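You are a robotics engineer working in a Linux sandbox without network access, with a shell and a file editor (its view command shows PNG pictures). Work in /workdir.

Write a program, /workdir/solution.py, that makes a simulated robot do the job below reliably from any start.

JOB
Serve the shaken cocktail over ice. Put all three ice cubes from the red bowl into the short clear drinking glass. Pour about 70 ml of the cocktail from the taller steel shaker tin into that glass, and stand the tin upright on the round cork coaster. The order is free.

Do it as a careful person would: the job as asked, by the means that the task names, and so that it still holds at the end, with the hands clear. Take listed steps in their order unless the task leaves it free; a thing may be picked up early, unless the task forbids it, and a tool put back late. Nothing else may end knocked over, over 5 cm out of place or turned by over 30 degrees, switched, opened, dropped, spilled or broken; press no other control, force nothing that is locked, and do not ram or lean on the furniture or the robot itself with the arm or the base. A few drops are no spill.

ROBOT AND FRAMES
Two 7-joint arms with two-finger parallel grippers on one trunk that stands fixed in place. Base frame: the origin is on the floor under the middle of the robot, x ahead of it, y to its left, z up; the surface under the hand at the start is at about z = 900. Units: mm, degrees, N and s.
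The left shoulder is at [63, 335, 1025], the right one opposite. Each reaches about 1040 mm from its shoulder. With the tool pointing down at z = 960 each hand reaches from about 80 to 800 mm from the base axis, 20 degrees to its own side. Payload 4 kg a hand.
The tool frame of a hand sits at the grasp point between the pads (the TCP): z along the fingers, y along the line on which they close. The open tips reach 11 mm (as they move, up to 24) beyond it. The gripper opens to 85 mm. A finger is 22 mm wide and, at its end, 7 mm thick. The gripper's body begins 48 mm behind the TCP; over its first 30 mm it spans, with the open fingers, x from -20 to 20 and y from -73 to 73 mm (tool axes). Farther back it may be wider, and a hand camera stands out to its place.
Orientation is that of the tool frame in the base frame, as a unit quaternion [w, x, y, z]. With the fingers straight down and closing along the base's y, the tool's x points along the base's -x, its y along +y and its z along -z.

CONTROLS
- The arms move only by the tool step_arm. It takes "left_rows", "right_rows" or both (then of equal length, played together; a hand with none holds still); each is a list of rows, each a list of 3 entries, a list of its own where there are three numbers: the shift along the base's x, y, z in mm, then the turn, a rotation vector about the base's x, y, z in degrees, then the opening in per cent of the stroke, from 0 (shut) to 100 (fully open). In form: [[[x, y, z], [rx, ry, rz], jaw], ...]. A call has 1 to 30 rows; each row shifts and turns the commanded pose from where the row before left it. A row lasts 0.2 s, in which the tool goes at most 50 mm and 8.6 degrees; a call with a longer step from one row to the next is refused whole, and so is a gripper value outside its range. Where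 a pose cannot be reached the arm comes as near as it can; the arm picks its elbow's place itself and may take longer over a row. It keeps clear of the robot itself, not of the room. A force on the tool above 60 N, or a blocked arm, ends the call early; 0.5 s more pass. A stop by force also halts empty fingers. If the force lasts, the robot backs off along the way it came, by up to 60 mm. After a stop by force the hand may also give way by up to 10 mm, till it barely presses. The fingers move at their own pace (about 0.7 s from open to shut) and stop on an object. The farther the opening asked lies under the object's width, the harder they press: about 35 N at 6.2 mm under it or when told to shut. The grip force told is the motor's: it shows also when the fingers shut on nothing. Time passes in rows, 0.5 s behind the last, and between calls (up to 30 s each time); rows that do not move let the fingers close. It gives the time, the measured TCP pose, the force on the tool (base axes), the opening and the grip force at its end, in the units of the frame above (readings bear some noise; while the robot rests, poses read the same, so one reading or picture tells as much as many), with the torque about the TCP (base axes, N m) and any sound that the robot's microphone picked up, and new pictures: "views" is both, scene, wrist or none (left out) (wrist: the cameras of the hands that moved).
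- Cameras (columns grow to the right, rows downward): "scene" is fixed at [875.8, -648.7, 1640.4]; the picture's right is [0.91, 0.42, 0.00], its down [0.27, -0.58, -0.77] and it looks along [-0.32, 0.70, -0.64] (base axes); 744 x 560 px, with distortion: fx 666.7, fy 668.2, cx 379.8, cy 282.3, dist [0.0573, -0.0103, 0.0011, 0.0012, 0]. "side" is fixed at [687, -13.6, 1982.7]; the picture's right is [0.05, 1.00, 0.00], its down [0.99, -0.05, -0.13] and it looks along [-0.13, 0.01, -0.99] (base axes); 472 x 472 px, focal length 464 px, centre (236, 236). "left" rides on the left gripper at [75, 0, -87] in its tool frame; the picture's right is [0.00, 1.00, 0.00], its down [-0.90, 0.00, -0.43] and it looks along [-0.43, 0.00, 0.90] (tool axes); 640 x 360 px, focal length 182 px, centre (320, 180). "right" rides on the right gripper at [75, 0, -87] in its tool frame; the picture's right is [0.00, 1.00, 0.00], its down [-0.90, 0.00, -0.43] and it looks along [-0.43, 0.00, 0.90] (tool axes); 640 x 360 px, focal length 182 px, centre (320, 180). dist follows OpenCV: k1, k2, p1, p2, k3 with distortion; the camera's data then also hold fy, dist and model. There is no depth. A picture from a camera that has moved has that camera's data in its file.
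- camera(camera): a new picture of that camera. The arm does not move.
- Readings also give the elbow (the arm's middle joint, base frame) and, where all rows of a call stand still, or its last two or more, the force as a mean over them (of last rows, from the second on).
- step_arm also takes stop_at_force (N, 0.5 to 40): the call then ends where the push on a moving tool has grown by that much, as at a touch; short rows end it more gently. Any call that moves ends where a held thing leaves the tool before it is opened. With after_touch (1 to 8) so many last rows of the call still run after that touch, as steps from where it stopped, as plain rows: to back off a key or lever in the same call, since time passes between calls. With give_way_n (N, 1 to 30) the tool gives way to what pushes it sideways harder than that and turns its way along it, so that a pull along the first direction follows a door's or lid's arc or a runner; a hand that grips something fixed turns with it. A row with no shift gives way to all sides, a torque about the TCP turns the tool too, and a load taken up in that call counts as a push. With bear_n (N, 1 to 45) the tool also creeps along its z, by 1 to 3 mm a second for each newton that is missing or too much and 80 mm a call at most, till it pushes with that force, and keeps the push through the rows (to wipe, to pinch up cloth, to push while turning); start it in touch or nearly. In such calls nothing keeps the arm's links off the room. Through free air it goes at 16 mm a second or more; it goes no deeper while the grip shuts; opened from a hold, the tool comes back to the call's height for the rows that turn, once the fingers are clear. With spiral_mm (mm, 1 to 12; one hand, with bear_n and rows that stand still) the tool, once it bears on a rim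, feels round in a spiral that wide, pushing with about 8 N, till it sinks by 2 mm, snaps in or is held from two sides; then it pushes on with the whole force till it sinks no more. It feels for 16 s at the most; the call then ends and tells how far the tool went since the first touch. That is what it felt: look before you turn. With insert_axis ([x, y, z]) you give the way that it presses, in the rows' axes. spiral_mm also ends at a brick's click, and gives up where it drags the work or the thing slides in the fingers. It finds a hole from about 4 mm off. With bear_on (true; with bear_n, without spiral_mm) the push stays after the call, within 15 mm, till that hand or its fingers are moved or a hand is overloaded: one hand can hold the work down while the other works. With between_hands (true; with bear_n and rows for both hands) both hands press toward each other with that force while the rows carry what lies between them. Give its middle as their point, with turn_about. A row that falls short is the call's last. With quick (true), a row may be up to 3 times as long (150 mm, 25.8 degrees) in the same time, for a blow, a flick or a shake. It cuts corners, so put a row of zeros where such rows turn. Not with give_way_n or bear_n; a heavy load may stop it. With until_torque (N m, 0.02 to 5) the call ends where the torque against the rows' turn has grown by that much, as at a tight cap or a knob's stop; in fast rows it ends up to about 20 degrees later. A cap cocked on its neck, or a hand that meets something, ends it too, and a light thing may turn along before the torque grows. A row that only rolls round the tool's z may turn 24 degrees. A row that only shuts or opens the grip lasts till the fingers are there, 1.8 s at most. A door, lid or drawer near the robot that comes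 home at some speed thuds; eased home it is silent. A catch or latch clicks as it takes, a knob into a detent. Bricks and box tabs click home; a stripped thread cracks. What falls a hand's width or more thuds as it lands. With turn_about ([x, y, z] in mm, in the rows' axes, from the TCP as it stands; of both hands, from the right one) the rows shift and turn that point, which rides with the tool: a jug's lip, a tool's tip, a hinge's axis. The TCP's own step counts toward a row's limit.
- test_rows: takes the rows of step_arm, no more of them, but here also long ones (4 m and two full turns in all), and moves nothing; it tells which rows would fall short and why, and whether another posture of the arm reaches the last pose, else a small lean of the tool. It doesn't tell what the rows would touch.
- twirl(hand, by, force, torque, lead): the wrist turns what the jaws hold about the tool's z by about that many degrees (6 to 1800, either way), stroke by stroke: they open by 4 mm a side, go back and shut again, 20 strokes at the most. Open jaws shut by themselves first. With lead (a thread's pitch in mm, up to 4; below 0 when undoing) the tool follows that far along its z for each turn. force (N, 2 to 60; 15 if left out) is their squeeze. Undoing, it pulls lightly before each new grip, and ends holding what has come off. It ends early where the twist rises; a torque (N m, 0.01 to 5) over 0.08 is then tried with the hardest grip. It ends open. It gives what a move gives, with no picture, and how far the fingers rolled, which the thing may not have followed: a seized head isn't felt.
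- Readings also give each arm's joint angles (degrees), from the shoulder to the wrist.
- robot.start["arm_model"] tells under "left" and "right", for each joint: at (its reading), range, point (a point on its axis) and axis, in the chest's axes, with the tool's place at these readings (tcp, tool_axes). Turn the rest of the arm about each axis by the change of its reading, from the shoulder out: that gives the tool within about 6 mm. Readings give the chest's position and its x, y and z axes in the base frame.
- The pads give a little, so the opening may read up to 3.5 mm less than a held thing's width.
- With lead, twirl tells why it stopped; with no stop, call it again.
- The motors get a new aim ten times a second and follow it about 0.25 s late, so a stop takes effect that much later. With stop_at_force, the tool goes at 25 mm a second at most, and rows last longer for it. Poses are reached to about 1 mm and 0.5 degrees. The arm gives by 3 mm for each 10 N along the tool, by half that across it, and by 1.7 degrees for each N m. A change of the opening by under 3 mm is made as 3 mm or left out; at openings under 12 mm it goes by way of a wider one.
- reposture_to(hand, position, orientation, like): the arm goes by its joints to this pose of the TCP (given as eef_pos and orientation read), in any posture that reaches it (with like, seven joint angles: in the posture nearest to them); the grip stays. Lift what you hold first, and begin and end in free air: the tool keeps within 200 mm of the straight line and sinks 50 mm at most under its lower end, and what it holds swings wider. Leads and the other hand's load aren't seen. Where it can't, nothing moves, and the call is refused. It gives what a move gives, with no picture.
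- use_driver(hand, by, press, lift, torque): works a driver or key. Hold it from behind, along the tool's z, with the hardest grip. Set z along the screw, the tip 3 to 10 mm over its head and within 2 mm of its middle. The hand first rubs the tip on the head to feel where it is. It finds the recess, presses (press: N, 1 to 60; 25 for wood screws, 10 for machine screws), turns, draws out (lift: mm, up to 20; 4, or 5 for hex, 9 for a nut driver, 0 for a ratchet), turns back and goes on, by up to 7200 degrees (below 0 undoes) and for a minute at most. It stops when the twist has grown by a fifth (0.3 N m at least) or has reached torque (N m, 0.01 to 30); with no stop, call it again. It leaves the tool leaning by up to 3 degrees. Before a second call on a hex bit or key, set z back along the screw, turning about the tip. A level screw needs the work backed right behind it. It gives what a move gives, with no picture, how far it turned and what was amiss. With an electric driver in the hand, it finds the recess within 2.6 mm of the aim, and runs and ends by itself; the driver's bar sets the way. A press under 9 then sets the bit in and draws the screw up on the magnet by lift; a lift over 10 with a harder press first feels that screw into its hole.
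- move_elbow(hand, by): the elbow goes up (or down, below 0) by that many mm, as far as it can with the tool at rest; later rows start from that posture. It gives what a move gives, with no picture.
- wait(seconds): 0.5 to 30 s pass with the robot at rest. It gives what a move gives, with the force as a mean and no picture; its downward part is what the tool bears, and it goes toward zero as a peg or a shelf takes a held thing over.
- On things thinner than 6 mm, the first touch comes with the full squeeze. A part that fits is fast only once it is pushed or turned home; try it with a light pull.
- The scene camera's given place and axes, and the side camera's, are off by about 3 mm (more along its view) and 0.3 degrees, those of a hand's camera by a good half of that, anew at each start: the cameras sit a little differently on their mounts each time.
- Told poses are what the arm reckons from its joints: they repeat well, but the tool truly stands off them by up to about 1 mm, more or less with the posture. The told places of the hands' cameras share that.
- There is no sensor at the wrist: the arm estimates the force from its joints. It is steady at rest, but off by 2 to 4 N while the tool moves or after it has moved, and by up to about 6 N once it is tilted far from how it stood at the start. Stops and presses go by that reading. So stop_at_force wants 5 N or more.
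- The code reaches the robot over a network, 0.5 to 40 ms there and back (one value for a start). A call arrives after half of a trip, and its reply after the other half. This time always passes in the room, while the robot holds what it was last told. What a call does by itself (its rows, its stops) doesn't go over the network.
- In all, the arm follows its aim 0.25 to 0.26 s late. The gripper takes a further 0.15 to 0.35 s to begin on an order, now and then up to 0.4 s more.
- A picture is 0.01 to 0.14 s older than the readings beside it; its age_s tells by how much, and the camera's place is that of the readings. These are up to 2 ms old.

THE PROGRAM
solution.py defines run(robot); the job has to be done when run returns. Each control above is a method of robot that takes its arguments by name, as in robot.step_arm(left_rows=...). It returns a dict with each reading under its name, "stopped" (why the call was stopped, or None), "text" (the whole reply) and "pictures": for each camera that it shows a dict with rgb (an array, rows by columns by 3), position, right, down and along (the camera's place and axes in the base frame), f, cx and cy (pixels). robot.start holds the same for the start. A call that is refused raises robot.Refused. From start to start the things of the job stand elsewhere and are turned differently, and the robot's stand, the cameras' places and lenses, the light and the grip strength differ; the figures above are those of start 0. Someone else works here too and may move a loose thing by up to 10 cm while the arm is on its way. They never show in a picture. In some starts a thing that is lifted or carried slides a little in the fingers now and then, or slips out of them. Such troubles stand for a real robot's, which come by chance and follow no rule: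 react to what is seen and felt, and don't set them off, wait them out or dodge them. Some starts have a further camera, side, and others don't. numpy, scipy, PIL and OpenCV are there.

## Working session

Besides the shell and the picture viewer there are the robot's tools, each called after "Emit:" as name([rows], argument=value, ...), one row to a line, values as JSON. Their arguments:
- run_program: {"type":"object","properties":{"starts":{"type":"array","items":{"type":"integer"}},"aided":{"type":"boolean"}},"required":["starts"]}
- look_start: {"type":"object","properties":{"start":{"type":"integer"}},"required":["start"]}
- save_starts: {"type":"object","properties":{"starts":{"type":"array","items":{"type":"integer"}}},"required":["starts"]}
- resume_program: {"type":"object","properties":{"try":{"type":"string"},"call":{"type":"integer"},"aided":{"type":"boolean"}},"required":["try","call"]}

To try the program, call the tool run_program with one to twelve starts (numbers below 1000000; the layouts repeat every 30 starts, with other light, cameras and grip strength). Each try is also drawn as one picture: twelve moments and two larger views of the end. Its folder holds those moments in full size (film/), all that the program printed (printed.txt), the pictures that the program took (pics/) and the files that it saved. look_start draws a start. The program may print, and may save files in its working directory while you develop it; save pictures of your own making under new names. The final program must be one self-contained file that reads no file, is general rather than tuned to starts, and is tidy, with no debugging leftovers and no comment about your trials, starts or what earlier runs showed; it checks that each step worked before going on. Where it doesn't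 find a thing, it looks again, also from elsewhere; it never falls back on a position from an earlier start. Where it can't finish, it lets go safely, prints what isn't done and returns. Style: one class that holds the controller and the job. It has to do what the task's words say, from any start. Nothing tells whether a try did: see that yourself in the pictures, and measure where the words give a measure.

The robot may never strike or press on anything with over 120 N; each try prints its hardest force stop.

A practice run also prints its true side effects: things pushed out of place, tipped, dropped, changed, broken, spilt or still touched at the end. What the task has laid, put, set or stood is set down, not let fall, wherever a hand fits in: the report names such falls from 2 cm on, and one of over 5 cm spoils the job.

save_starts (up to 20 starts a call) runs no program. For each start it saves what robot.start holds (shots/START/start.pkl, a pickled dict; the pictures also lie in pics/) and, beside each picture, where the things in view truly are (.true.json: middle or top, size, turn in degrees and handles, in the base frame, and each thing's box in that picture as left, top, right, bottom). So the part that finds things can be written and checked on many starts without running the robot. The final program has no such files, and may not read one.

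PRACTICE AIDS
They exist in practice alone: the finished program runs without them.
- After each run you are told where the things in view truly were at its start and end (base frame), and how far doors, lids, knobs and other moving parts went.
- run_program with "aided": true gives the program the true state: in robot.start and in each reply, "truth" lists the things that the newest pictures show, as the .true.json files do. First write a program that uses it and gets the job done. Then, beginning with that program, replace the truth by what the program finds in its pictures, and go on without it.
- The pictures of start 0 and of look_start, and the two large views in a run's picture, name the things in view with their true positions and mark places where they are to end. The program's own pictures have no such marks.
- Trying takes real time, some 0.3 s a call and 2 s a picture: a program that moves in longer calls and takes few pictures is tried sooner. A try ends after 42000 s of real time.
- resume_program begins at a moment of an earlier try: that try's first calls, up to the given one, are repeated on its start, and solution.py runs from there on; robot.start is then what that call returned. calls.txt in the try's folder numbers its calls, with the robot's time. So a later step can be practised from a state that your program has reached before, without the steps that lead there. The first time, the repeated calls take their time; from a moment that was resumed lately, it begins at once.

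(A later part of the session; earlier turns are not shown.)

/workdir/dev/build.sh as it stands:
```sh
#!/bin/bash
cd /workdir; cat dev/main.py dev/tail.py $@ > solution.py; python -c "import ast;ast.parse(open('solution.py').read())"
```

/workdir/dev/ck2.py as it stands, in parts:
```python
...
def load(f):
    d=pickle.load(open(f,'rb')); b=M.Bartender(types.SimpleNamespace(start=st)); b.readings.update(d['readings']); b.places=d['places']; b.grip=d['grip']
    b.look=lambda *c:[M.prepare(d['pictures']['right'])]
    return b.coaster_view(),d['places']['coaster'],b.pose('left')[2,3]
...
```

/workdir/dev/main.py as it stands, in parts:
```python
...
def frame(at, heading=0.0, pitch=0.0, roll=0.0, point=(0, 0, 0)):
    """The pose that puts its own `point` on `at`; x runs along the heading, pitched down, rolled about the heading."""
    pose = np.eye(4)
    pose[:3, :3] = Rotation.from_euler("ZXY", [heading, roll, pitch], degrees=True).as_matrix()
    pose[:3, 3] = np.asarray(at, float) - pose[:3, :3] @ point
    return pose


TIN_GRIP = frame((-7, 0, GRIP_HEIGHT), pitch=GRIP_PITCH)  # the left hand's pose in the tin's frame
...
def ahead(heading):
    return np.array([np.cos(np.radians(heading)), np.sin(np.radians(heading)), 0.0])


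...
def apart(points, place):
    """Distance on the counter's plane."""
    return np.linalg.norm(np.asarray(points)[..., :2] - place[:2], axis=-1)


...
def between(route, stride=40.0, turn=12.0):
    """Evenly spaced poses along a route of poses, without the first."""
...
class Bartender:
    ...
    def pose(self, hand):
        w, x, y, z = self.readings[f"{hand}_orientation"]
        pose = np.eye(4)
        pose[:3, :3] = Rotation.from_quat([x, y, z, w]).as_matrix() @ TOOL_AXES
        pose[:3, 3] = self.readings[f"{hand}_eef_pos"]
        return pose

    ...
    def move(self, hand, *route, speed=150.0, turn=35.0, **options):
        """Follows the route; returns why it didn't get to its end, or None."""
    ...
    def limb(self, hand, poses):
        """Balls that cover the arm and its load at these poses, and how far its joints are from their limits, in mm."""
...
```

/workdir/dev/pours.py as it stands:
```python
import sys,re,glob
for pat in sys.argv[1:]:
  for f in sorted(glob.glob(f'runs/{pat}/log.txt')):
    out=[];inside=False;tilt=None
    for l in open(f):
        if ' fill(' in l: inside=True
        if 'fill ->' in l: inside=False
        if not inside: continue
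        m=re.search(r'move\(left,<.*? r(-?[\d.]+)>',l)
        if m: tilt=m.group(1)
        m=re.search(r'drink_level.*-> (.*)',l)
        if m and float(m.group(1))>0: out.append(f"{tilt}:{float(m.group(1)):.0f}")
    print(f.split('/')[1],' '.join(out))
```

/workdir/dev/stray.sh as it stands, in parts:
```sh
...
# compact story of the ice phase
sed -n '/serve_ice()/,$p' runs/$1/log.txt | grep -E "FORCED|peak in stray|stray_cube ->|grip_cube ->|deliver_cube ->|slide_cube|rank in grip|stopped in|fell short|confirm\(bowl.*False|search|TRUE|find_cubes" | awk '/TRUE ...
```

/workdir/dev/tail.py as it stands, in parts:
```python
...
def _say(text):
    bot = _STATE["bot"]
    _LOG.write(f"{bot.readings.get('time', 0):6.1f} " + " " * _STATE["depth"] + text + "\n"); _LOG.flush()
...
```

```bash
cd /workdir; cat > dev/shifts.py <<'E'


# the program's belief is shifted, as if the thing had been moved
_DONE = {}
def _shift(self, name, tag, times=1):
    _DONE[tag] = _DONE.get(tag, 0) + 1
    if _DONE[tag] != times: return np.zeros(2)
    rng = np.random.default_rng(int(abs(self.robot.start["left_eef_pos"][1]) * 10) + len(_DONE))
    for _ in range(200):
        shift = rng.uniform(45, 100) * ahead(rng.uniform(0, 360))[:2]
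        goal = self.places[name] + shift
        if goal[0] > 400 and goal[0] < 900 and goal[1] < 260 and all(apart(goal, p) > 130 for k, p in self.places.items() if k != name and not (k == "tin" and self.grip is not None)): break
    else: return np.zeros(2)
    self.places[name] = goal
    _say(f"SHIFT {tag} by {shift.round()}")
    return shift
def _before(method, name, tag, times=1):
    inner = getattr(Bartender, method)
    def outer(self, *a, **k):
        _shift(self, name, tag, times)
        return inner(self, *a, **k)
    setattr(Bartender, method, outer)
_before("take_tin", "tin", "tin")
_before("pour", "glass", "glass")
_before("put_on_coaster", "coaster", "coaster")
_before("cubes_in_bowl", "bowl", "bowl")
_before("deliver_cube", "glass", "glass2", 2)
_grip = Bartender.grip_cube
def _shifted_grip(self, cubes, misses):
    shift = _shift(self, "bowl", "bowl2", 3)
    return _grip(self, [cube + [*shift, 0, 0] for cube in cubes], misses)
Bartender.grip_cube = _shifted_grip
_run = run
def run(robot):
    del robot.start["pictures"]["side"]
    _run(robot)
E
dev/build.sh dev/shifts.py
```

```text
(no output)
```

Emit:
run_program(starts=[44,55,51,49], aided=true)

```text
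start 44: the program ran to its end; ended at 327 s after 241 calls; force stops 0; side effects: none; picture: runs/033_start44/film.png
truly, at the start (base frame, mm): ice cube middle [529.0, -200.0, 916.0], turned 90.0 degrees; cocktail glass middle [713.0, 148.0, 958.0], turned -133.0 degrees; ice cube middle [558.0, -197.0, 916.0], turned 90.0 degrees; ice cube middle [498.0, -200.0, 917.0], turned 90.0 degrees; large shaker tin middle [435.0, 169.0, 989.0], turned -20.0 degrees; coaster middle [751.0, 294.0, 903.0], turned 130.0 degrees; cocktail strainer middle [407.0, -66.0, 908.0], turned 116.0 degrees; red ice bowl middle [528.0, -197.0, 948.0], turned 90.0 degrees; rosemary sprig middle [353.0, 314.0, 904.0], turned -30.0 degrees; rosemary sprig middle [408.0, 299.0, 909.0], turned -11.0 degrees; rosemary sprig middle [364.0, 358.0, 922.0], turned 166.0 degrees; rosemary sprig middle [408.0, 357.0, 922.0], turned -100.0 degrees; rosemary sprig middle [387.0, 357.0, 913.0], turned 175.0 degrees; rosemary sprig middle [390.0, 353.0, 904.0], turned -54.0 degrees; rosemary sprig middle [348.0, 364.0, 904.0], turned -53.0 degrees; rosemary sprig middle [434.0, 347.0, 904.0], turned -55.0 degrees
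truly, at the end (base frame, mm): ice cube middle [707.0, 134.0, 927.0], turned -112.0 degrees; cocktail glass middle [713.0, 147.0, 958.0], turned -133.0 degrees; ice cube middle [707.0, 134.0, 955.0], turned 156.0 degrees; ice cube middle [718.0, 159.0, 938.0], turned 156.0 degrees; large shaker tin middle [753.0, 298.0, 995.0], turned -49.0 degrees; coaster middle [751.0, 294.0, 903.0], turned 130.0 degrees; red ice bowl middle [527.0, -197.0, 948.0], turned 89.0 degrees; twist-off cap middle [462.0, 578.0, 1124.0], turned 74.0 degrees; cocktail strainer middle [407.0, -66.0, 908.0], turned 116.0 degrees; wooden muddler middle [480.0, -383.0, 921.0], turned -86.0 degrees; whiskey bottle middle [504.0, 480.0, 1058.0], turned 68.0 degrees; black pestle middle [307.0, -378.0, 946.0], turned 123.0 degrees; twist-off cap middle [444.0, 674.0, 1124.0], turned 42.0 degrees; stripped rosemary stalk middle [615.0, -135.0, 901.0], turned -115.0 degrees; rosemary sprig middle [291.0, -393.0, 934.0], turned 117.0 degrees; white mortar middle [316.0, -394.0, 925.0], turned 90.0 degrees
t=326.9 poured 72.9 served 3 coaster True side False

start 55: the program ran to its end; ended at 304 s after 222 calls; force stops 0; side effects: none; picture: runs/033_start55/film.png
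truly, at the start (base frame, mm): ice cube middle [579.0, -200.0, 916.0], turned 90.0 degrees; cocktail glass middle [698.0, 169.0, 958.0], turned 3.0 degrees; ice cube middle [608.0, -197.0, 916.0], turned 90.0 degrees; ice cube middle [548.0, -200.0, 917.0], turned 90.0 degrees; large shaker tin middle [351.0, 159.0, 989.0], turned -135.0 degrees; coaster middle [843.0, 305.0, 903.0], turned 14.0 degrees; cocktail strainer middle [457.0, -66.0, 908.0], turned 116.0 degrees; rosemary sprig middle [403.0, 314.0, 904.0], turned -30.0 degrees; rosemary sprig middle [414.0, 358.0, 922.0], turned 166.0 degrees; rosemary sprig middle [458.0, 299.0, 909.0], turned -11.0 degrees; red ice bowl middle [578.0, -197.0, 948.0], turned 90.0 degrees; rosemary sprig middle [458.0, 357.0, 922.0], turned -100.0 degrees; rosemary sprig middle [437.0, 357.0, 913.0], turned 175.0 degrees; rosemary sprig middle [398.0, 364.0, 904.0], turned -53.0 degrees; rosemary sprig middle [440.0, 353.0, 904.0], turned -54.0 degrees; rosemary sprig middle [432.0, 382.0, 911.0], turned 174.0 degrees
truly, at the end (base frame, mm): ice cube middle [685.0, 163.0, 946.0], turned 118.0 degrees; cocktail glass middle [696.0, 169.0, 958.0], turned 1.0 degrees; ice cube middle [689.0, 156.0, 971.0], turned 150.0 degrees; large shaker tin middle [840.0, 302.0, 995.0], turned -169.0 degrees; coaster middle [843.0, 305.0, 903.0], turned 14.0 degrees; red ice bowl middle [577.0, -198.0, 948.0], turned 89.0 degrees; twist-off cap middle [512.0, 578.0, 1124.0], turned 74.0 degrees; cocktail strainer middle [457.0, -66.0, 908.0], turned 116.0 degrees; black pestle middle [357.0, -378.0, 946.0], turned 123.0 degrees; rosemary sprig middle [341.0, -393.0, 934.0], turned 117.0 degrees; wooden muddler middle [530.0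, -383.0, 921.0], turned -86.0 degrees; white mortar middle [366.0, -394.0, 925.0], turned 90.0 degrees; twist-off cap middle [494.0, 674.0, 1124.0], turned 42.0 degrees; whiskey bottle middle [554.0, 480.0, 1058.0], turned 68.0 degrees; stripped rosemary stalk middle [665.0, -135.0, 901.0], turned -115.0 degrees; glass citrus juicer middle [653.0, -11.0, 941.0], turned 174.0 degrees
t=304.0 poured 69.4 served 3 coaster True side False

start 51: the program ran to its end; ended at 139 s after 95 calls; force stops 0; side effects: large tin is still touched; picture: runs/033_start51/film.png
truly, at the start (base frame, mm): ice cube middle [629.0, -250.0, 916.0], turned 90.0 degrees; cocktail glass middle [637.0, 112.0, 958.0], turned 172.0 degrees; ice cube middle [658.0, -247.0, 916.0], turned 90.0 degrees; ice cube middle [598.0, -250.0, 917.0], turned 90.0 degrees; large shaker tin middle [490.0, 68.0, 989.0], turned -17.0 degrees; coaster middle [810.0, 143.0, 903.0], turned -106.0 degrees; rosemary sprig middle [453.0, 264.0, 904.0], turned -30.0 degrees; rosemary sprig middle [464.0, 309.0, 922.0], turned 166.0 degrees; rosemary sprig middle [508.0, 249.0, 909.0], turned -11.0 degrees; rosemary sprig middle [448.0, 314.0, 904.0], turned -53.0 degrees; cocktail strainer middle [507.0, -115.0, 908.0], turned 116.0 degrees; rosemary sprig middle [508.0, 307.0, 922.0], turned -100.0 degrees; rosemary sprig middle [486.0, 308.0, 913.0], turned 175.0 degrees; rosemary sprig middle [490.0, 304.0, 904.0], turned -54.0 degrees; rosemary sprig middle [482.0, 332.0, 911.0], turned 174.0 degrees; rosemary sprig middle [534.0, 297.0, 904.0], turned -55.0 degrees
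truly, at the end (base frame, mm): ice cube middle [629.0, -250.0, 916.0], turned 90.0 degrees; cocktail glass middle [637.0, 112.0, 958.0], turned 172.0 degrees; ice cube middle [658.0, -247.0, 916.0], turned 90.0 degrees; ice cube middle [598.0, -250.0, 917.0], turned 90.0 degrees; large shaker tin middle [405.0, 200.0, 1248.0], turned 53.0 degrees; coaster middle [810.0, 143.0, 903.0], turned -106.0 degrees; cocktail strainer middle [507.0, -115.0, 908.0], turned 116.0 degrees; red ice bowl middle [628.0, -247.0, 948.0], turned 90.0 degrees; rosemary sprig middle [464.0, 309.0, 922.0], turned 166.0 degrees; black pestle middle [407.0, -428.0, 946.0], turned 123.0 degrees; rosemary sprig middle [453.0, 264.0, 904.0], turned -30.0 degrees; rosemary sprig middle [508.0, 307.0, 922.0], turned -100.0 degrees; rosemary sprig middle [391.0, -443.0, 934.0], turned 117.0 degrees; rosemary sprig middle [508.0, 249.0, 909.0], turned -11.0 degrees; rosemary sprig middle [486.0, 308.0, 913.0], turned 175.0 degrees; rosemary sprig middle [448.0, 314.0, 904.0], turned -53.0 degrees
Stopped: the left hand didn't get through: it fell short
While letting go: the left hand didn't get through: it fell short
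Not done: only 0 of 3 ice cubes were put into the glass
Not done: the tin isn't on the coaster
t=139.4 poured 72.9 served 0 coaster False side False

start 49: the program ran to its end; ended at 328 s after 225 calls; force stops 0; side effects: none; picture: runs/033_start49/film.png
truly, at the start (base frame, mm): ice cube middle [629.0, -200.0, 916.0], turned 90.0 degrees; cocktail glass middle [878.0, 89.0, 958.0], turned 133.0 degrees; ice cube middle [658.0, -197.0, 916.0], turned 90.0 degrees; ice cube middle [598.0, -200.0, 917.0], turned 90.0 degrees; large shaker tin middle [388.0, 144.0, 989.0], turned 3.0 degrees; coaster middle [749.0, 241.0, 903.0], turned 0.0 degrees; black pestle middle [407.0, -378.0, 946.0], turned 123.0 degrees; rosemary sprig middle [391.0, -393.0, 934.0], turned 117.0 degrees; rosemary sprig middle [453.0, 314.0, 904.0], turned -30.0 degrees; cocktail strainer middle [507.0, -66.0, 908.0], turned 116.0 degrees; rosemary sprig middle [464.0, 358.0, 922.0], turned 166.0 degrees; rosemary sprig middle [508.0, 299.0, 909.0], turned -11.0 degrees; rosemary sprig middle [448.0, 364.0, 904.0], turned -53.0 degrees; rosemary sprig middle [487.0, 357.0, 913.0], turned 175.0 degrees; white mortar middle [416.0, -394.0, 925.0], turned 90.0 degrees; rosemary sprig middle [508.0, 357.0, 922.0], turned -100.0 degrees
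truly, at the end (base frame, mm): ice cube middle [891.0, 84.0, 947.0], turned 62.0 degrees; cocktail glass middle [878.0, 89.0, 958.0], turned 133.0 degrees; ice cube middle [865.0, 91.0, 957.0], turned 83.0 degrees; large shaker tin middle [746.0, 243.0, 995.0], turned -18.0 degrees; coaster middle [749.0, 241.0, 903.0], turned 0.0 degrees; red ice bowl middle [629.0, -197.0, 948.0], turned 91.0 degrees; twist-off cap middle [562.0, 578.0, 1124.0], turned 74.0 degrees; black pestle middle [407.0, -378.0, 946.0], turned 123.0 degrees; cocktail strainer middle [507.0, -66.0, 908.0], turned 116.0 degrees; white mortar middle [416.0, -394.0, 925.0], turned 90.0 degrees; wooden muddler middle [580.0, -383.0, 921.0], turned -86.0 degrees; twist-off cap middle [544.0, 674.0, 1124.0], turned 42.0 degrees; whiskey bottle middle [604.0, 480.0, 1058.0], turned 68.0 degrees; syrup bottle middle [461.0, 546.0, 997.0], turned 70.0 degrees; stripped rosemary stalk middle [715.0, -135.0, 901.0], turned -115.0 degrees; small shaker tin middle [513.0, -532.0, 970.0], turned 90.0 degrees
t=327.5 poured 72.9 served 3 coaster True side False
```

```bash
cd /workdir; for s in 44 55 51 49; do echo == $s; grep -E "SHIFT|search ->|confirm.*False|has_left.*True|fell short|stopped in|cork|let_go" runs/033_start$s/log.txt | sed -e 's/ \+/ /g' -e "s/stopped in row.* at </STOP </" -e "s/'//g" -e 's/\.0\b//g' | cut -c1-170; done; python dev/pours.py '033*'
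```

```text
== 44
 17.9 SHIFT tin by [ -1. -61.]
 23.6 confirm(tin,[view]) -> False {tin: [432.68, 169.06], glass: [712, 148], bowl: [526, -196], coaster: [752, 298]}
 33.9 SHIFT glass by [ 14. -58.]
 40.2 confirm(glass,[view]) -> False {tin: [432.68, 169.06], glass: [712.71, 151.65], bowl: [526, -196], coaster: [752, 298]}
 132.1 SHIFT coaster by [ 74. -49.]
 135.6 confirm(coaster,[view],within=12) -> False {tin: [432.68, 169.06], glass: [713.71, 151.65], bowl: [526, -196], coaster: [751.53, 296.75]}
 142.6 cork 0.50 n 1369
 142.6 same_cork(view,view,[752.03, 296.75]) -> True
 146.6 move(left,<743,298,991.9 h-5 p21 r-0>,speed=10,stop_at_force=6) -> STOP <743,298,1006.5 h-5 p20.9 r-0> F[0.7, 0.7, 3.7] w80.9 
 146.6 cork 0.34 n 434
 146.6 same_cork(view,view,[752.03, 296.75]) -> False
 158.9 move(left,<744,296,991.9 h5 p21 r0>,speed=10,stop_at_force=6) -> STOP <744,297,1006.5 h5 p20.7 r-0.1> F[-0.7, -0.2, 2.5] w80.9 
 179.9 SHIFT bowl by [-49. 55.]
 189 confirm(bowl,[view,view,view]) -> False {tin: [751.27, 297.61], glass: [713.71, 151.65], bowl: [528.2, -197.68], coaster: [752.03, 296.75]}
 248.5 SHIFT glass2 by [-75. 14.]
 253.8 confirm(glass,[view]) -> False {tin: [751.27, 297.61], glass: [716.09, 146.79], bowl: [527.2, -197.68], coaster: [752.03, 296.75]}
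 279 SHIFT bowl2 by [-75. 14.]
 281.1 has_left(bowl,[view]) -> True {tin: [751.27, 297.61], glass: [714.09, 147.79], bowl: [527.57, -198.54], coaster: [752.03, 296.75]}
== 55
 17.8 SHIFT tin by [ 55. -66.]
 23.6 confirm(tin,[view]) -> False {tin: [349.2, 164.41], glass: [700, 176], bowl: [578, -196], coaster: [846, 308]}
 34.6 SHIFT glass by [50. 14.]
 40.4 confirm(glass,[view]) -> False {tin: [352.2, 162.41], glass: [696.08, 167.98], bowl: [578, -196], coaster: [846, 308]}
 120.4 SHIFT coaster by [-16. -51.]
 124.3 confirm(coaster,[view],within=12) -> False {tin: [352.2, 162.41], glass: [695.08, 165.98], bowl: [578, -196], coaster: [839.65, 304.74]}
 130.1 cork 0.83 n 1561
 130.1 same_cork(view,view,[840.15, 304.74]) -> True
 133.6 move(left,<837,304,988 h10 p20.5 r0>,speed=10,stop_at_force=6) -> STOP <836,304,1006.4 h10 p20.5 r0.1> F[-2.1, 0.5, 3.3] w80.7 
 133.6 cork 0.61 n 465
 133.6 same_cork(view,view,[840.15, 304.74]) -> True
 153.5 SHIFT bowl by [-53. -69.]
 162.3 confirm(bowl,[view,view,view]) -> False {tin: [840.84, 305.33], glass: [695.08, 165.98], bowl: [573.87, -198.05], coaster: [840.15, 304.74]}
 222.3 SHIFT glass2 by [-28. 49.]
 228.3 confirm(glass,[view]) -> False {tin: [840.84, 305.33], glass: [693.34, 169.73], bowl: [574.87, -196.05], coaster: [840.15, 304.74]}
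 254.5 SHIFT bowl2 by [-28. 49.]
 256.7 has_left(bowl,[view]) -> True {tin: [840.84, 305.33], glass: [694.34, 169.73], bowl: [575.14, -195.3], coaster: [840.15, 304.74]}
== 51
 18 SHIFT tin by [17. 45.]
 23.9 confirm(tin,[view]) -> False {tin: [489.8, 66.54], glass: [642, 114], bowl: [628, -246], coaster: [814, 144]}
 36.8 SHIFT glass by [-43. 80.]
 43.4 confirm(glass,[view]) -> False {tin: [489.8, 66.54], glass: [635.46, 113.38], bowl: [628, -246], coaster: [814, 144]}
 122 SHIFT coaster by [-54. 67.]
 125.3 confirm(coaster,[view],within=12) -> False {tin: [489.8, 66.54], glass: [636.46, 113.38], bowl: [628, -246], coaster: [809.94, 146.14]}
 130.3 move(left,<805,142,1150.3 h40 p20.5 r-0>,speed=120,turn=25) -> it fell short at <786,167,1150.4 h24 p20.6 r-0.2> F[0.7, 0.1, -1.4] w80.3 
 130.3 let_go()
 136 move(left,<483,65,1150.3 h10 p20.5 r0>,speed=120,turn=25) -> it fell short at <634,118,1151.1 h17 p20.7 r-0.2> F[2, 0.2, 0] w80.3 
 139.4 let_go -> None
== 49
 18.2 SHIFT tin by [23. 41.]
 24.3 confirm(tin,[view]) -> False {tin: [386.48, 145.23], glass: [884, 90], bowl: [626, -196], coaster: [750, 242]}
 34.7 SHIFT glass by [-27. -40.]
 41.9 confirm(glass,[view]) -> False {tin: [385.48, 145.23], glass: [880.64, 93.09], bowl: [626, -196], coaster: [750, 242]}
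 139.5 SHIFT coaster by [76. 8.]
 143.9 confirm(coaster,[view],within=12) -> False {tin: [385.48, 145.23], glass: [878.64, 89.09], bowl: [626, -196], coaster: [748.11, 242.01]}
 151.4 cork 0.93 n 1817
 151.4 same_cork(view,view,[748.11, 242.01]) -> True
 155.6 move(left,<739,240,985.5 h10 p20 r0>,speed=10,stop_at_force=6) -> STOP <738,241,998.6 h10 p19.4 r-0.3> F[-0.6, 1.2, 2.4] w78.8 
 155.6 cork 0.80 n 354
 155.6 same_cork(view,view,[748.11, 242.01]) -> True
 174.6 SHIFT bowl by [ 45. -38.]
 183 confirm(bowl,[view,view,view]) -> False {tin: [744.85, 244.42], glass: [878.64, 89.09], bowl: [629.8, -199.02], coaster: [748.11, 242.01]}
 240.8 SHIFT glass2 by [-10. 90.]
 245.7 confirm(glass,[view]) -> False {tin: [744.85, 244.42], glass: [878.43, 88.91], bowl: [629.8, -200.02], coaster: [748.11, 242.01]}
 269.8 SHIFT bowl2 by [-10. 90.]
 279.8 confirm(bowl,[view]) -> False {tin: [744.85, 244.42], glass: [879.43, 87.91], bowl: [628.6, -195.2], coaster: [748.11, 242.01]}
033_start44 76.0:1 78.0:1 80.0:31 81.6:63 73.6:52 73.6:49 73.6:52 82.3:68 74.3:61 74.3:63 74.3:61 82.7:73 74.7:64 74.7:64 74.7:66 82.9:76 74.9:73 74.9:71 74.9:76
033_start49 78.0:23 79.9:41 81.0:47 73.0:43 73.0:42 73.0:42 82.2:61 74.2:56 74.2:57 74.2:56 82.7:73 74.7:63 74.7:63 74.7:63 83.0:80 75.0:73 75.0:73 75.0:73
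033_start51 76.0:4 78.0:30 79.6:42 80.7:54 72.7:55 72.7:54 72.7:55 81.3:71 73.3:64 73.3:63 73.3:66 81.6:75 73.6:73 73.6:73 73.6:73
033_start55 80.0:29 81.6:55 73.6:53 73.6:54 73.6:53 82.3:64 74.3:57 74.3:57 74.3:57 82.8:71 74.8:69 74.8:68 74.8:71
```

```bash
cd /workdir; sed -n '/put_on_coaster()/,$p' runs/033_start51/log.txt | cut -c1-210 | head -40
```

```text
 122.0 put_on_coaster()
 122.0  plan_stand([759.94, 211.14],906.00) -> Choice(-16.8,room 12,[[0.0, 0.0],-5,level])
 122.0  rank in put_on_coaster Choice(-18.4,room 109,None)
 123.8  move(right,<700,-11,1130.0 h75 p25.0 r0.0>) -> None at <700,-10,1130.1 h76 p25.1 r0.1> F[-0.7, -0.8, -0.3] w85.0 
 125.3  move(left,<753,212,1150.8 h-5 p20.5 r0.0>,speed=120,turn=25) -> None at <753,211,1150.0 h-5 p20.5 r-0.2> F[2.0, 0.5, -0.3] w80.3 
 125.3  look #32 ('left',)
 125.3  tin_slip(view,<760,210,1049.2 h-5 p0.0 r-0.2>) -> <0,0,0.5 h-0 p0.0 r0.0>
 125.3  look #33 ('right',)
 125.3     peak in sight [0.84,[809.94, 146.14]]
 125.3  confirm(coaster,[view],within=12) -> False {'tin': '[489.8, 66.54]', 'glass': '[636.46, 113.38]', 'bowl': '[628.0, -246.0]', 'coaster': '[809.94, 146.14]'}
 125.3  start_over(coaster)
 125.3  start_over -> False
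 125.3 put_on_coaster -> False
 125.3 put_on_coaster()
 125.3  plan_stand([809.94, 146.14],906.00) -> Choice(-11.2,room 17,[[0.0, 0.0],40,level])
 125.3  rank in put_on_coaster Choice(-22.2,room 71,None)
 128.3  move(right,<706,-240,1130.0 h75 p40.0 r0.0>) -> None at <706,-241,1129.8 h75 p39.7 r0.0> F[0.9, -0.2, -2.0] w85.0 
 130.3  move(left,<805,142,1150.3 h40 p20.5 r-0.0>,speed=120,turn=25) -> it fell short at <786,167,1150.4 h24 p20.6 r-0.2> F[0.7, 0.1, -1.4] w80.3 
 130.3 let_go()
 131.0  move(right,<706,-240,1130.3 h75 p39.7 r-0.0>) -> None at <706,-240,1130.0 h75 p39.7 r-0.0> F[0.8, -0.4, -2.4] w85.0 
 133.7  move(right,<450,-200,1220.0 h25 p45.0 r0.0>) -> None at <450,-200,1220.0 h25 p45.0 r-0.2> F[-1.6, -0.4, -0.5] w85.0 
 133.7  park_tin()
 133.7   plan_stand([489.8, 66.54],900.00) -> Choice(-5.4,room 19,[[-0.0, -0.0],10,low])
 136.0   move(left,<483,65,1150.3 h10 p20.5 r0.0>,speed=120,turn=25) -> it fell short at <634,118,1151.1 h17 p20.7 r-0.2> F[2.0, 0.2, 0.0] w80.3 
 137.1  move(left,<634,118,1230.0 h17 p20.7 r-0.2>) -> None at <634,119,1229.8 h17 p20.9 r-0.0> F[0.9, -0.7, -1.8] w80.3 
 139.4  move(left,<400,200,1260.0 h10 p20.0 r-0.0>) -> None at <400,200,1259.9 h10 p20.0 r-0.2> F[2.6, -0.2, -1.2] w80.3 
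 139.4 let_go -> None
```

```bash
cd /workdir; tail -14 runs/033_start51/calls.txt; cat > dev/why1.py <<'E'


def run(robot):
    bot = Bartender.__new__(Bartender); bot.robot = robot; bot.readings = dict(robot.start); bot.opening = {"left": 0, "right": 85}; bot.grip = TIN_GRIP
    bot.shoulder = {"left": np.array([63, 335, 1025.]), "right": np.array([63, -335, 1025.])}
    def test(*route):
        rows = bot.rows("left", route)
        print([np.round(p[:3, 3]).tolist() for p in route], "ease", round(bot.limb("left", between([bot.pose("left"), *route]))[1]), robot.test_rows(left_rows=rows)["text"])
    print(bot.readings["left_joint angles"], bot.readings["left_elbow"])
    for h in (-5, 5, 15, 25, 40):
        test(frame((805, 142, 1150), h, 20.5))
    test(frame((483, 65, 1150), 10, 20.5))
    print(bot.move("left", frame((805, 142, 1150), 40, 20.5), speed=120, turn=25), bot.readings["left_joint angles"], bot.readings["left_elbow"], bot.readings["text"][:300])
    test(frame((805, 142, 1150), 40, 20.5))
    test(frame((483, 65, 1150), 10, 20.5))
    test(frame((400, 200, 1260), 10, 20.5), frame((483, 65, 1150), 10, 20.5))
    print(bot.move("left", frame((483, 65, 1150), 10, 20.5), speed=120, turn=25), bot.readings["left_joint angles"], bot.readings["left_elbow"], bot.readings["text"][:300])
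    test(frame((483, 65, 1150), 10, 20.5))
E
cat dev/main.py dev/why1.py > solution.py
```

```text
82 117.0 s step_arm
83 120.5 s step_arm
84 122.0 s step_arm
85 123.8 s step_arm
86 125.3 s step_arm
87 125.3 s camera
88 125.5 s camera
89 128.3 s step_arm
90 130.3 s step_arm
91 131.0 s step_arm
92 133.7 s step_arm
93 136.0 s step_arm
94 137.1 s step_arm
95 139.4 s step_arm
```

Emit:
resume_program(try="033_start51", call=89)

```text
start 51: the program ran to its end; ended at 133 s after 12 calls; force stops 0; side effects: large tin is still touched; picture: runs/034_start51/film.png
truly, at the start (base frame, mm): ice cube middle [629.0, -250.0, 916.0], turned 90.0 degrees; cocktail glass middle [637.0, 112.0, 958.0], turned 172.0 degrees; ice cube middle [658.0, -247.0, 916.0], turned 90.0 degrees; ice cube middle [598.0, -250.0, 917.0], turned 90.0 degrees; large shaker tin middle [490.0, 68.0, 989.0], turned -17.0 degrees; coaster middle [810.0, 143.0, 903.0], turned -106.0 degrees; rosemary sprig middle [453.0, 264.0, 904.0], turned -30.0 degrees; rosemary sprig middle [464.0, 309.0, 922.0], turned 166.0 degrees; rosemary sprig middle [508.0, 249.0, 909.0], turned -11.0 degrees; rosemary sprig middle [448.0, 314.0, 904.0], turned -53.0 degrees; cocktail strainer middle [507.0, -115.0, 908.0], turned 116.0 degrees; rosemary sprig middle [508.0, 307.0, 922.0], turned -100.0 degrees; rosemary sprig middle [486.0, 308.0, 913.0], turned 175.0 degrees; rosemary sprig middle [490.0, 304.0, 904.0], turned -54.0 degrees; rosemary sprig middle [482.0, 332.0, 911.0], turned 174.0 degrees; rosemary sprig middle [534.0, 297.0, 904.0], turned -55.0 degrees
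truly, at the end (base frame, mm): ice cube middle [629.0, -250.0, 916.0], turned 90.0 degrees; cocktail glass middle [637.0, 112.0, 958.0], turned 172.0 degrees; ice cube middle [658.0, -247.0, 916.0], turned 90.0 degrees; ice cube middle [598.0, -250.0, 917.0], turned 90.0 degrees; large shaker tin middle [639.0, 120.0, 1139.0], turned 60.0 degrees; coaster middle [810.0, 143.0, 903.0], turned -106.0 degrees; red ice bowl middle [628.0, -247.0, 948.0], turned 90.0 degrees; stripped rosemary stalk middle [715.0, -185.0, 901.0], turned -115.0 degrees; glass citrus juicer middle [703.0, -60.0, 941.0], turned 174.0 degrees; rosemary sprig middle [508.0, 249.0, 909.0], turned -11.0 degrees; cocktail strainer middle [507.0, -115.0, 908.0], turned 116.0 degrees; wooden muddler middle [580.0, -433.0, 921.0], turned -86.0 degrees; rosemary sprig middle [534.0, 297.0, 904.0], turned -55.0 degrees; rosemary sprig middle [508.0, 307.0, 922.0], turned -100.0 degrees; rosemary sprig middle [554.0, 321.0, 904.0], turned -62.0 degrees; rosemary sprig middle [453.0, 264.0, 904.0], turned -30.0 degrees
[142.5, -50.9, 89.8, 102.4, -58.0, -56.4, 94.3] [323.0, 517.1, 1295.2]
[[805.0, 142.0, 1150.0]] ease 20 every row is in reach
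[[805.0, 142.0, 1150.0]] ease 36 every row is in reach
[[805.0, 142.0, 1150.0]] ease 53 every row is in reach
[[805.0, 142.0, 1150.0]] ease 70 left hand would fall short: row 1 (row 1: joint 1 at its end (1 is at the shoulder); short by 14.0 mm and 5.0 degrees; another posture of the arm reaches the last pose)
[[805.0, 142.0, 1150.0]] ease 37 left hand would fall short: row 1 (row 1: joint 1 at its end (1 is at the shoulder); short by 32.0 mm and 17.0 degrees; another posture of the arm reaches the last pose)
[[483.0, 65.0, 1150.0]] ease 40 left hand would fall short: row 1 (row 1: joint 1 at its end (1 is at the shoulder); short by 50.0 mm and 2.0 degrees; another posture of the arm reaches the last pose)
it fell short [175.4, -59.4, 96.3, 76.2, -51.7, -94.6, 89.8] [418.8, 345.9, 1243.9] time: 130.4
left_eef_pos: [786.3, 167.2, 1150.3]
left_orientation: [-0.117, 0.804, 0.172, 0.557]
left_ft_force: [1.0, 0.0, -1.1]
left_ft_torque: [0.0, 0.48, -0.1]
left_grip_width: 80.3
left_finger_force: 39.7
left_joint angles: [175.4, -59.4, 96.3, 76.2, -51.7, -94.6, 89.8]
left_elbow: [418.8, 345.9
[[805.0, 142.0, 1150.0]] ease 37 left hand would fall short: row 1 (row 1: joint 1 at its end (1 is at the shoulder); short by 31.0 mm and 16.0 degrees; another posture of the arm reaches the last pose)
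[[483.0, 65.0, 1150.0]] ease 160 left hand would fall short: row 1 (row 1: joint 1 at its end (1 is at the shoulder); short by 161.0 mm and 7.0 degrees; another posture of the arm reaches the last pose)
[[400.0, 200.0, 1260.0], [483.0, 65.0, 1150.0]] ease 131 every row is in reach
it fell short [175.4, -46.5, 95.4, 101.4, -66.6, -101.4, 72.3] [360.9, 341.7, 1318.9] time: 132.5
left_eef_pos: [633.6, 117.9, 1150.9]
left_orientation: [-0.082, 0.813, 0.124, 0.563]
left_ft_force: [3.1, -0.3, -0.8]
left_ft_torque: [0.1, 0.69, -0.08]
left_grip_width: 80.3
left_finger_force: 40.4
left_joint angles: [175.4, -46.5, 95.4, 101.4, -66.6, -101.4, 72.3]
left_elbow: [360.9, 3
[[483.0, 65.0, 1150.0]] ease 169 left hand would fall short: row 1 (row 1: joint 1 at its end (1 is at the shoulder); short by 151.0 mm and 7.0 degrees; another posture of the arm reaches the last pose)
```

```bash
cd /workdir; cat > dev/joints.py <<'E'
import sys,glob,pickle,numpy as np
for pat in sys.argv[1:]:
  for run in sorted(glob.glob(f'runs/{pat}')):
    L=[];R=[];tags=[]
    for f in sorted(glob.glob(run+'/*.pkl'))[1:]:
        r=pickle.load(open(f,'rb'))['readings']; L.append(r['left_joint angles']); R.append(r['right_joint angles']); tags.append(f.split('/')[-1])
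    if not L: continue
    L=np.array(L);R=np.array(R)
    f=lambda A:' '.join(f"{int(a)}..{int(b)}" for a,b in zip(A.min(0),A.max(0)))
    print(run[5:],'L',f(L),'| R',f(R))
E
python dev/joints.py '025*' '028*' '030*' '032*' '033*'; python - <<'E'
import glob,pickle
for f in sorted(glob.glob('/workdir/runs/033_start51/*.pkl')):
    r=pickle.load(open(f,'rb'))['readings']; print(f[-18:],[int(x) for x in r['left_joint angles']],[int(x) for x in r['left_elbow']]) if 'fill' not in f and 'calm' not in f else 0
E
```

```text
025_start1 L 23..88 -15..41 -7..19 92..110 -135..-44 -112..-19 25..113 | R -15..34 -16..51 -25..33 49..104 -76..12 48..104 -28..122
025_start16 L 21..68 -15..58 -15..16 39..129 -137..-36 -102..-46 27..111 | R -13..37 -16..51 -22..26 40..104 -77..10 47..95 -21..110
025_start38 L 12..63 -16..56 -15..-2 41..103 -139..-62 -105..-22 38..126 | R -16..39 -16..59 -18..32 31..104 -83..11 48..98 -17..109
025_start7 L 39..84 -15..44 -8..11 94..109 -134..-65 -111..-35 25..116 | R -15..32 -16..58 -30..21 30..111 -83..7 47..96 -28..116
028_start10 L 22..63 -15..49 -11..21 90..111 -137..-41 -94..-39 21..113 | R -32..28 -16..52 -25..27 27..104 -83..26 39..100 -71..109
028_start16 L 8..69 -17..52 -24..5 59..115 -144..-73 -104..-23 27..127 | R -14..48 -16..65 -98..19 11..108 -82..88 44..106 -82..110
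028_start3 L 40..80 -15..59 -12..14 41..128 -135..-47 -111..-54 23..110 | R -19..59 -16..52 -16..37 27..123 -105..24 43..103 -80..138
028_start38 L 38..64 -15..59 -8..7 39..101 -136..-106 -105..-62 38..129 | R -17..43 -16..59 -19..31 31..123 -76..20 45..98 -64..108
030_start60 L 26..62 -15..54 -28..10 73..104 -136..-81 -105..-54 32..133 | R -14..19 -17..65 -38..7 20..104 -69..10 26..95 -21..98
030_start64 L -96..71 16..39 -159..14 91..131 -117..54 -105..81 -75..80 | R -13..38 -16..44 -22..30 41..108 -68..11 44..95 -21..108
030_start66 L 31..71 -15..60 -15..12 35..133 -137..-51 -104..-57 27..112 | R -12..35 -16..53 -27..20 45..104 -79..14 48..92 -31..114
030_start69 L -19..66 -18..37 -28..17 98..126 -117..31 -97..65 -56..94 | R -12..34 -16..50 -26..18 45..104 -80..22 48..85 -35..114
030_start74 L 3..66 8..38 -15..22 102..122 -117..-22 -98..-14 15..94 | R 12..19 -16..47 2..20 59..104 -81..-9 47..74 15..113
032_start10 L 19..63 -21..50 -15..14 82..111 -145..-52 -95..-30 32..144 | R -21..38 -21..62 -26..17 2..132 -82..15 37..115 -43..109
032_start16 L 8..69 -20..51 -24..7 59..114 -151..-69 -103..-24 27..149 | R -18..54 -16..63 -22..27 13..118 -78..16 44..98 -61..110
032_start38 L 38..63 -22..59 -10..17 40..101 -139..-106 -105..-62 38..139 | R -17..66 -16..61 -24..31 13..109 -76..20 44..101 -74..108
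032_start73 L 26..72 -21..56 -17..12 49..106 -146..-90 -106..-40 30..145 | R -17..41 -16..58 -21..25 21..104 -83..13 47..103 -63..109
032_start74 L 4..65 -21..38 -14..21 83..122 -143..-24 -97..-18 18..143 | R -25..54 -25..48 -44..19 40..132 -80..34 38..92 -119..112
033_start44 L -21..68 -21..38 -34..20 84..122 -146..-10 -102..-2 22..145 | R -22..34 -16..51 -39..17 45..104 -84..35 38..83 -47..113
033_start49 L 17..71 -21..53 -18..20 77..120 -143..-42 -104..-27 22..143 | R -5..73 -16..66 -7..69 30..104 -54..6 7..100 -48..103
033_start51 L 59..171 -54..8 -12..130 102..137 -98..21 -95..7 32..119 | R 10..17 -16..51 1..19 39..104 -80..-12 48..97 18..110
033_start55 L 8..74 -21..41 -19..29 84..120 -147..-37 -111..-5 21..146 | R -15..43 -16..49 -27..4 40..113 -75..26 38..88 -34..113
t51/001_survey.pkl [61, 7, -11, 102, -110, -91, 68] [91, 282, 1441]
1/002_take_tin.pkl [59, 8, -12, 122, -98, -72, 51] [96, 281, 1441]
1/003_take_tin.pkl [104, -49, 71, 130, 16, 7, 32] [149, 632, 1303]
1/004_take_tin.pkl [110, -51, 85, 137, 21, -5, 36] [186, 632, 1290]
1/005_take_tin.pkl [129, -54, 102, 137, 19, -19, 44] [283, 584, 1275]
006_check_grip.pkl [113, -42, 75, 124, 10, 5, 32] [180, 582, 1338]
art51/007_pour.pkl [113, -42, 75, 124, 10, 5, 32] [182, 581, 1339]
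art51/008_pour.pkl [113, -42, 75, 124, 10, 5, 32] [181, 582, 1339]
art51/009_pour.pkl [113, -42, 75, 124, 10, 5, 32] [182, 581, 1339]
010_check_grip.pkl [164, -33, 130, 129, -39, -68, 83] [284, 376, 1377]
art51/011_pour.pkl [164, -33, 130, 129, -39, -68, 83] [284, 376, 1377]
032_check_grip.pkl [142, -50, 89, 102, -58, -56, 94] [323, 516, 1295]
3_coaster_view.pkl [142, -50, 89, 102, -58, -56, 94] [323, 516, 1295]
```

```bash
cd /workdir; python - <<'E'
import glob,pickle
for run in ('030_start64','030_start69'):
  last=None;print(run)
  for f in sorted(glob.glob(f'/workdir/runs/{run}/*.pkl')):
    r=pickle.load(open(f,'rb'))['readings']; j=[int(x) for x in r['left_joint angles']]
    if last is None or max(abs(a-b) for a,b in zip(j,last))>8: print(' ',f.split('/')[-1],j,[int(x) for x in r['left_elbow']],[int(x) for x in r['left_eef_pos']]); last=j
E
grep -h "rank in take_tin" runs/030*/log.txt runs/033*/log.txt runs/032*/log.txt | awk '{print $5,$6}' | tr '\n' ' '; echo; grep -h "plan_pour" runs/030_start6[49]/log.txt | cut -c1-150; cat dev/kin.py | head -40
```

```text
030_start64
  001_survey.pkl [63, 7, -9, 102, -110, -91, 68] [89, 283, 1441] [429, 120, 1230]
  002_take_tin.pkl [70, 29, -14, 91, -116, -105, 49] [133, 138, 1391] [376, 30, 1129]
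  003_take_tin.pkl [71, 35, -14, 96, -117, -100, 39] [144, 102, 1368] [378, 30, 1059]
  004_take_tin.pkl [65, 39, -12, 103, -113, -91, 33] [173, 92, 1353] [422, 62, 1000]
  005_check_grip.pkl [65, 25, -12, 93, -113, -100, 54] [140, 169, 1404] [423, 62, 1149]
  008_check_grip.pkl [13, 24, 2, 128, -6, -49, 48] [234, 294, 1406] [670, 237, 1048]
  010_fill.pkl [22, 29, 8, 130, -14, -60, 64] [253, 256, 1390] [668, 234, 1045]
  014_fill.pkl [27, 31, 11, 131, -17, -66, 74] [262, 233, 1380] [667, 230, 1054]
  023_check_grip.pkl [-26, 26, -37, 97, 42, -7, -24] [218, 415, 1404] [757, 230, 1151]
  025_check_grip.pkl [-12, 32, -17, 106, 29, -27, -11] [279, 383, 1379] [760, 231, 1040]
  028_put_on_coaster.pkl [-26, 19, -30, 108, 45, -17, -28] [180, 395, 1422] [707, 249, 1136]
  029_overview.pkl [-94, 16, -158, 99, 53, 80, -75] [32, 443, 1430] [400, 199, 1261]
030_start69
  001_survey.pkl [61, 7, -12, 102, -109, -91, 68] [92, 284, 1442] [429, 119, 1230]
  002_take_tin.pkl [65, 16, -14, 112, -117, -97, 44] [113, 227, 1430] [377, 149, 1129]
  003_take_tin.pkl [66, 24, -14, 118, -117, -92, 32] [133, 177, 1409] [377, 148, 1059]
  004_take_tin.pkl [60, 30, -10, 124, -109, -82, 23] [168, 151, 1390] [422, 178, 1000]
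  005_check_grip.pkl [58, 12, -11, 113, -113, -91, 51] [110, 258, 1435] [422, 176, 1149]
  008_check_grip.pkl [33, 25, 10, 126, -48, -51, 65] [217, 233, 1403] [649, 262, 1048]
  010_fill.pkl [38, 31, 12, 125, -52, -60, 78] [235, 197, 1383] [649, 260, 1046]
  014_fill.pkl [42, 34, 15, 124, -54, -64, 87] [238, 174, 1373] [649, 255, 1053]
  022_check_grip.pkl [-10, 22, -19, 98, -9, -8, 16] [214, 364, 1415] [765, 249, 1149]
  024_check_grip.pkl [-14, 33, -25, 107, -5, -28, 18] [283, 391, 1376] [765, 250, 1039]
  027_put_on_coaster.pkl [-19, 17, -28, 109, -5, -14, 13] [177, 376, 1426] [711, 258, 1136]
  028_overview.pkl [11, -18, -28, 99, 31, 64, -56] [-71, 361, 1423] [399, 200, 1259]
Choice(4.9,room 41,[50,low]) Choice(7.6,room 73,[35,low]) Choice(7.5,room 70,[35,low]) Choice(6.8,room 50,[35,low]) Choice(7.9,room 99,[35,low]) Choice(7.8,room 85,[35,low]) Choice(7.9,room 91,[35,low]) Choice(7.8,room 83,[35,low]) Choice(7.2,room 58,[35,low]) Choice(2.1,room 29,[10,low]) Choice(-1.9,room 32,[-60,low]) Choice(7.4,room 68,[35,low]) Choice(5.3,room 44,[45,low]) Choice(8.0,room 108,[35,low]) Choice(6.9,room 54,[35,low]) Choice(7.9,room 104,[35,low]) Choice(7.4,room 69,[35,low]) Choice(7.9,room 99,[35,low]) 
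  34.3  plan_pour() -> [Choice(-2.1,room 57,-20),Choice(13.2,room 52,[90,35,125,1022])] cpu 2.5
  39.5  plan_pour() -> [Choice(-2.0,room 57,-20),Choice(13.2,room 53,[90,35,125,1022])]
  32.2  plan_pour() -> [Choice(-28.9,room 2,35),Choice(13.0,room 43,[90,25,125,1022])] cpu 1.7
  37.9  plan_pour() -> [Choice(-0.2,room 79,0),Choice(14.7,room 61,[90,25,125,1022])]
import numpy as np,pickle
from base import frame,rot,unit,Rot
class Arm:
    def __init__(s,m,chest=(0,0,1024.8)):
        s.at=np.array(m['at']);s.range=np.array(m['range']);s.pt=np.array(m['point'])+chest;s.ax=np.array([unit(a) for a in m['axis']])
        s.tcp=np.array(m['tcp'])+chest;s.R=np.array(m['tool_axes']).T
    def fk(s,q):
        q=np.atleast_2d(q);n=len(q);R=np.tile(np.eye(3),(n,1,1));t=np.zeros((n,3));P=[];A=[]
        for j in range(7):
            P.append(R@s.pt[j]+t);A.append(R@s.ax[j])
            Rj=Rot.from_rotvec(np.radians(q[:,j]-s.at[j])[:,None]*s.ax[j]).as_matrix()
            t=t+np.einsum('nij,nj->ni',R,s.pt[j]-Rj@s.pt[j]);R=R@Rj
        return R@s.tcp+t,R@s.R,np.stack(P,1),np.stack(A,1)
    def ik(s,p,R,q0,it=60,w3=0.1):
        q=np.array(np.broadcast_to(q0,(len(p),7)),float)
        for i in range(it):
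            pc,Rc,P,A=s.fk(q)
            e=np.concatenate([(p-pc)/300,Rot.from_matrix(R@Rc.transpose(0,2,1)).as_rotvec()],1)
            e*=np.minimum(1,0.4/np.maximum(np.linalg.norm(e,axis=1,keepdims=True),1e-9))
            J=np.concatenate([np.cross(A,pc[:,None]-P)/300,A],2).transpose(0,2,1)
            Ji=J.transpose(0,2,1)@np.linalg.inv(J@J.transpose(0,2,1)+1e-3*np.eye(6))
            mid=s.range.mean(1);half=np.ptp(s.range,axis=1)/2
            u=(q-mid)/half; g=-0.1*u**7; g[:,2]-=w3*np.radians(q[:,2])
            if i>it-8: g*=0
            dq=g+np.einsum('nij,nj->ni',Ji,e-np.einsum('nij,nj->ni',J,g))
            q=np.clip(q+np.degrees(dq),s.range[:,0],s.range[:,1])
        pc,Rc,P,A=s.fk(q)
        err=np.linalg.norm(p-pc,axis=1)+300*Rot.from_matrix(R@Rc.transpose(0,2,1)).magnitude()
        return q,err,P
d=pickle.load(open('/workdir/shots/0/start.pkl','rb'))
ARM={h:Arm(d['arm_model'][h]) for h in ('left','right')}
def side(yaw,pitch,up=1):
    y,p=np.radians([yaw,pitch]); return frame([np.cos(y)*np.cos(p),np.sin(y)*np.cos(p),-np.sin(p)],[0,0,up])
```

```bash
cd /workdir; ls; ls dev; wc -l dev/main.py; ls runs | tail -20
```

```text
dev
pics
runs
shots
solution.py
start0
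view
__pycache__
aided1.py
aided2.py
aided3.py
base.py
brief.py
build.sh
calib.py
calib2.py
camutil.py
ck.py
ck2.py
close0.py
crop.py
cube0.py
cube1.py
cube2.py
data.py
diff0.py
drops.py
dump.py
e1.py
e2.py
e3.py
e4.py
ed.py
ends.py
find0.py
hand0.py
hull0.py
ice.sh
job1.py
job2.py
joints.py
kin.py
layouts.py
level1.py
main.py
main_030.py
maps0.py
mont.py
open1.py
pick0.py
plan0.py
pours.py
ring0.py
ring1.py
see1.py
shifts.py
show.sh
side0.py
stray.sh
strayset.py
summ.py
t3.py
t4.py
t5.py
t6.py
t7.py
t8.py
tail.py
test1.py
test2.py
v1.py
why1.py
1124 dev/main.py
028_start3
028_start38
030_start60
030_start64
030_start66
030_start69
030_start73
030_start74
031_start35
031_start73
032_start10
032_start16
032_start38
032_start73
032_start74
033_start44
033_start49
033_start51
033_start55
034_start51
```

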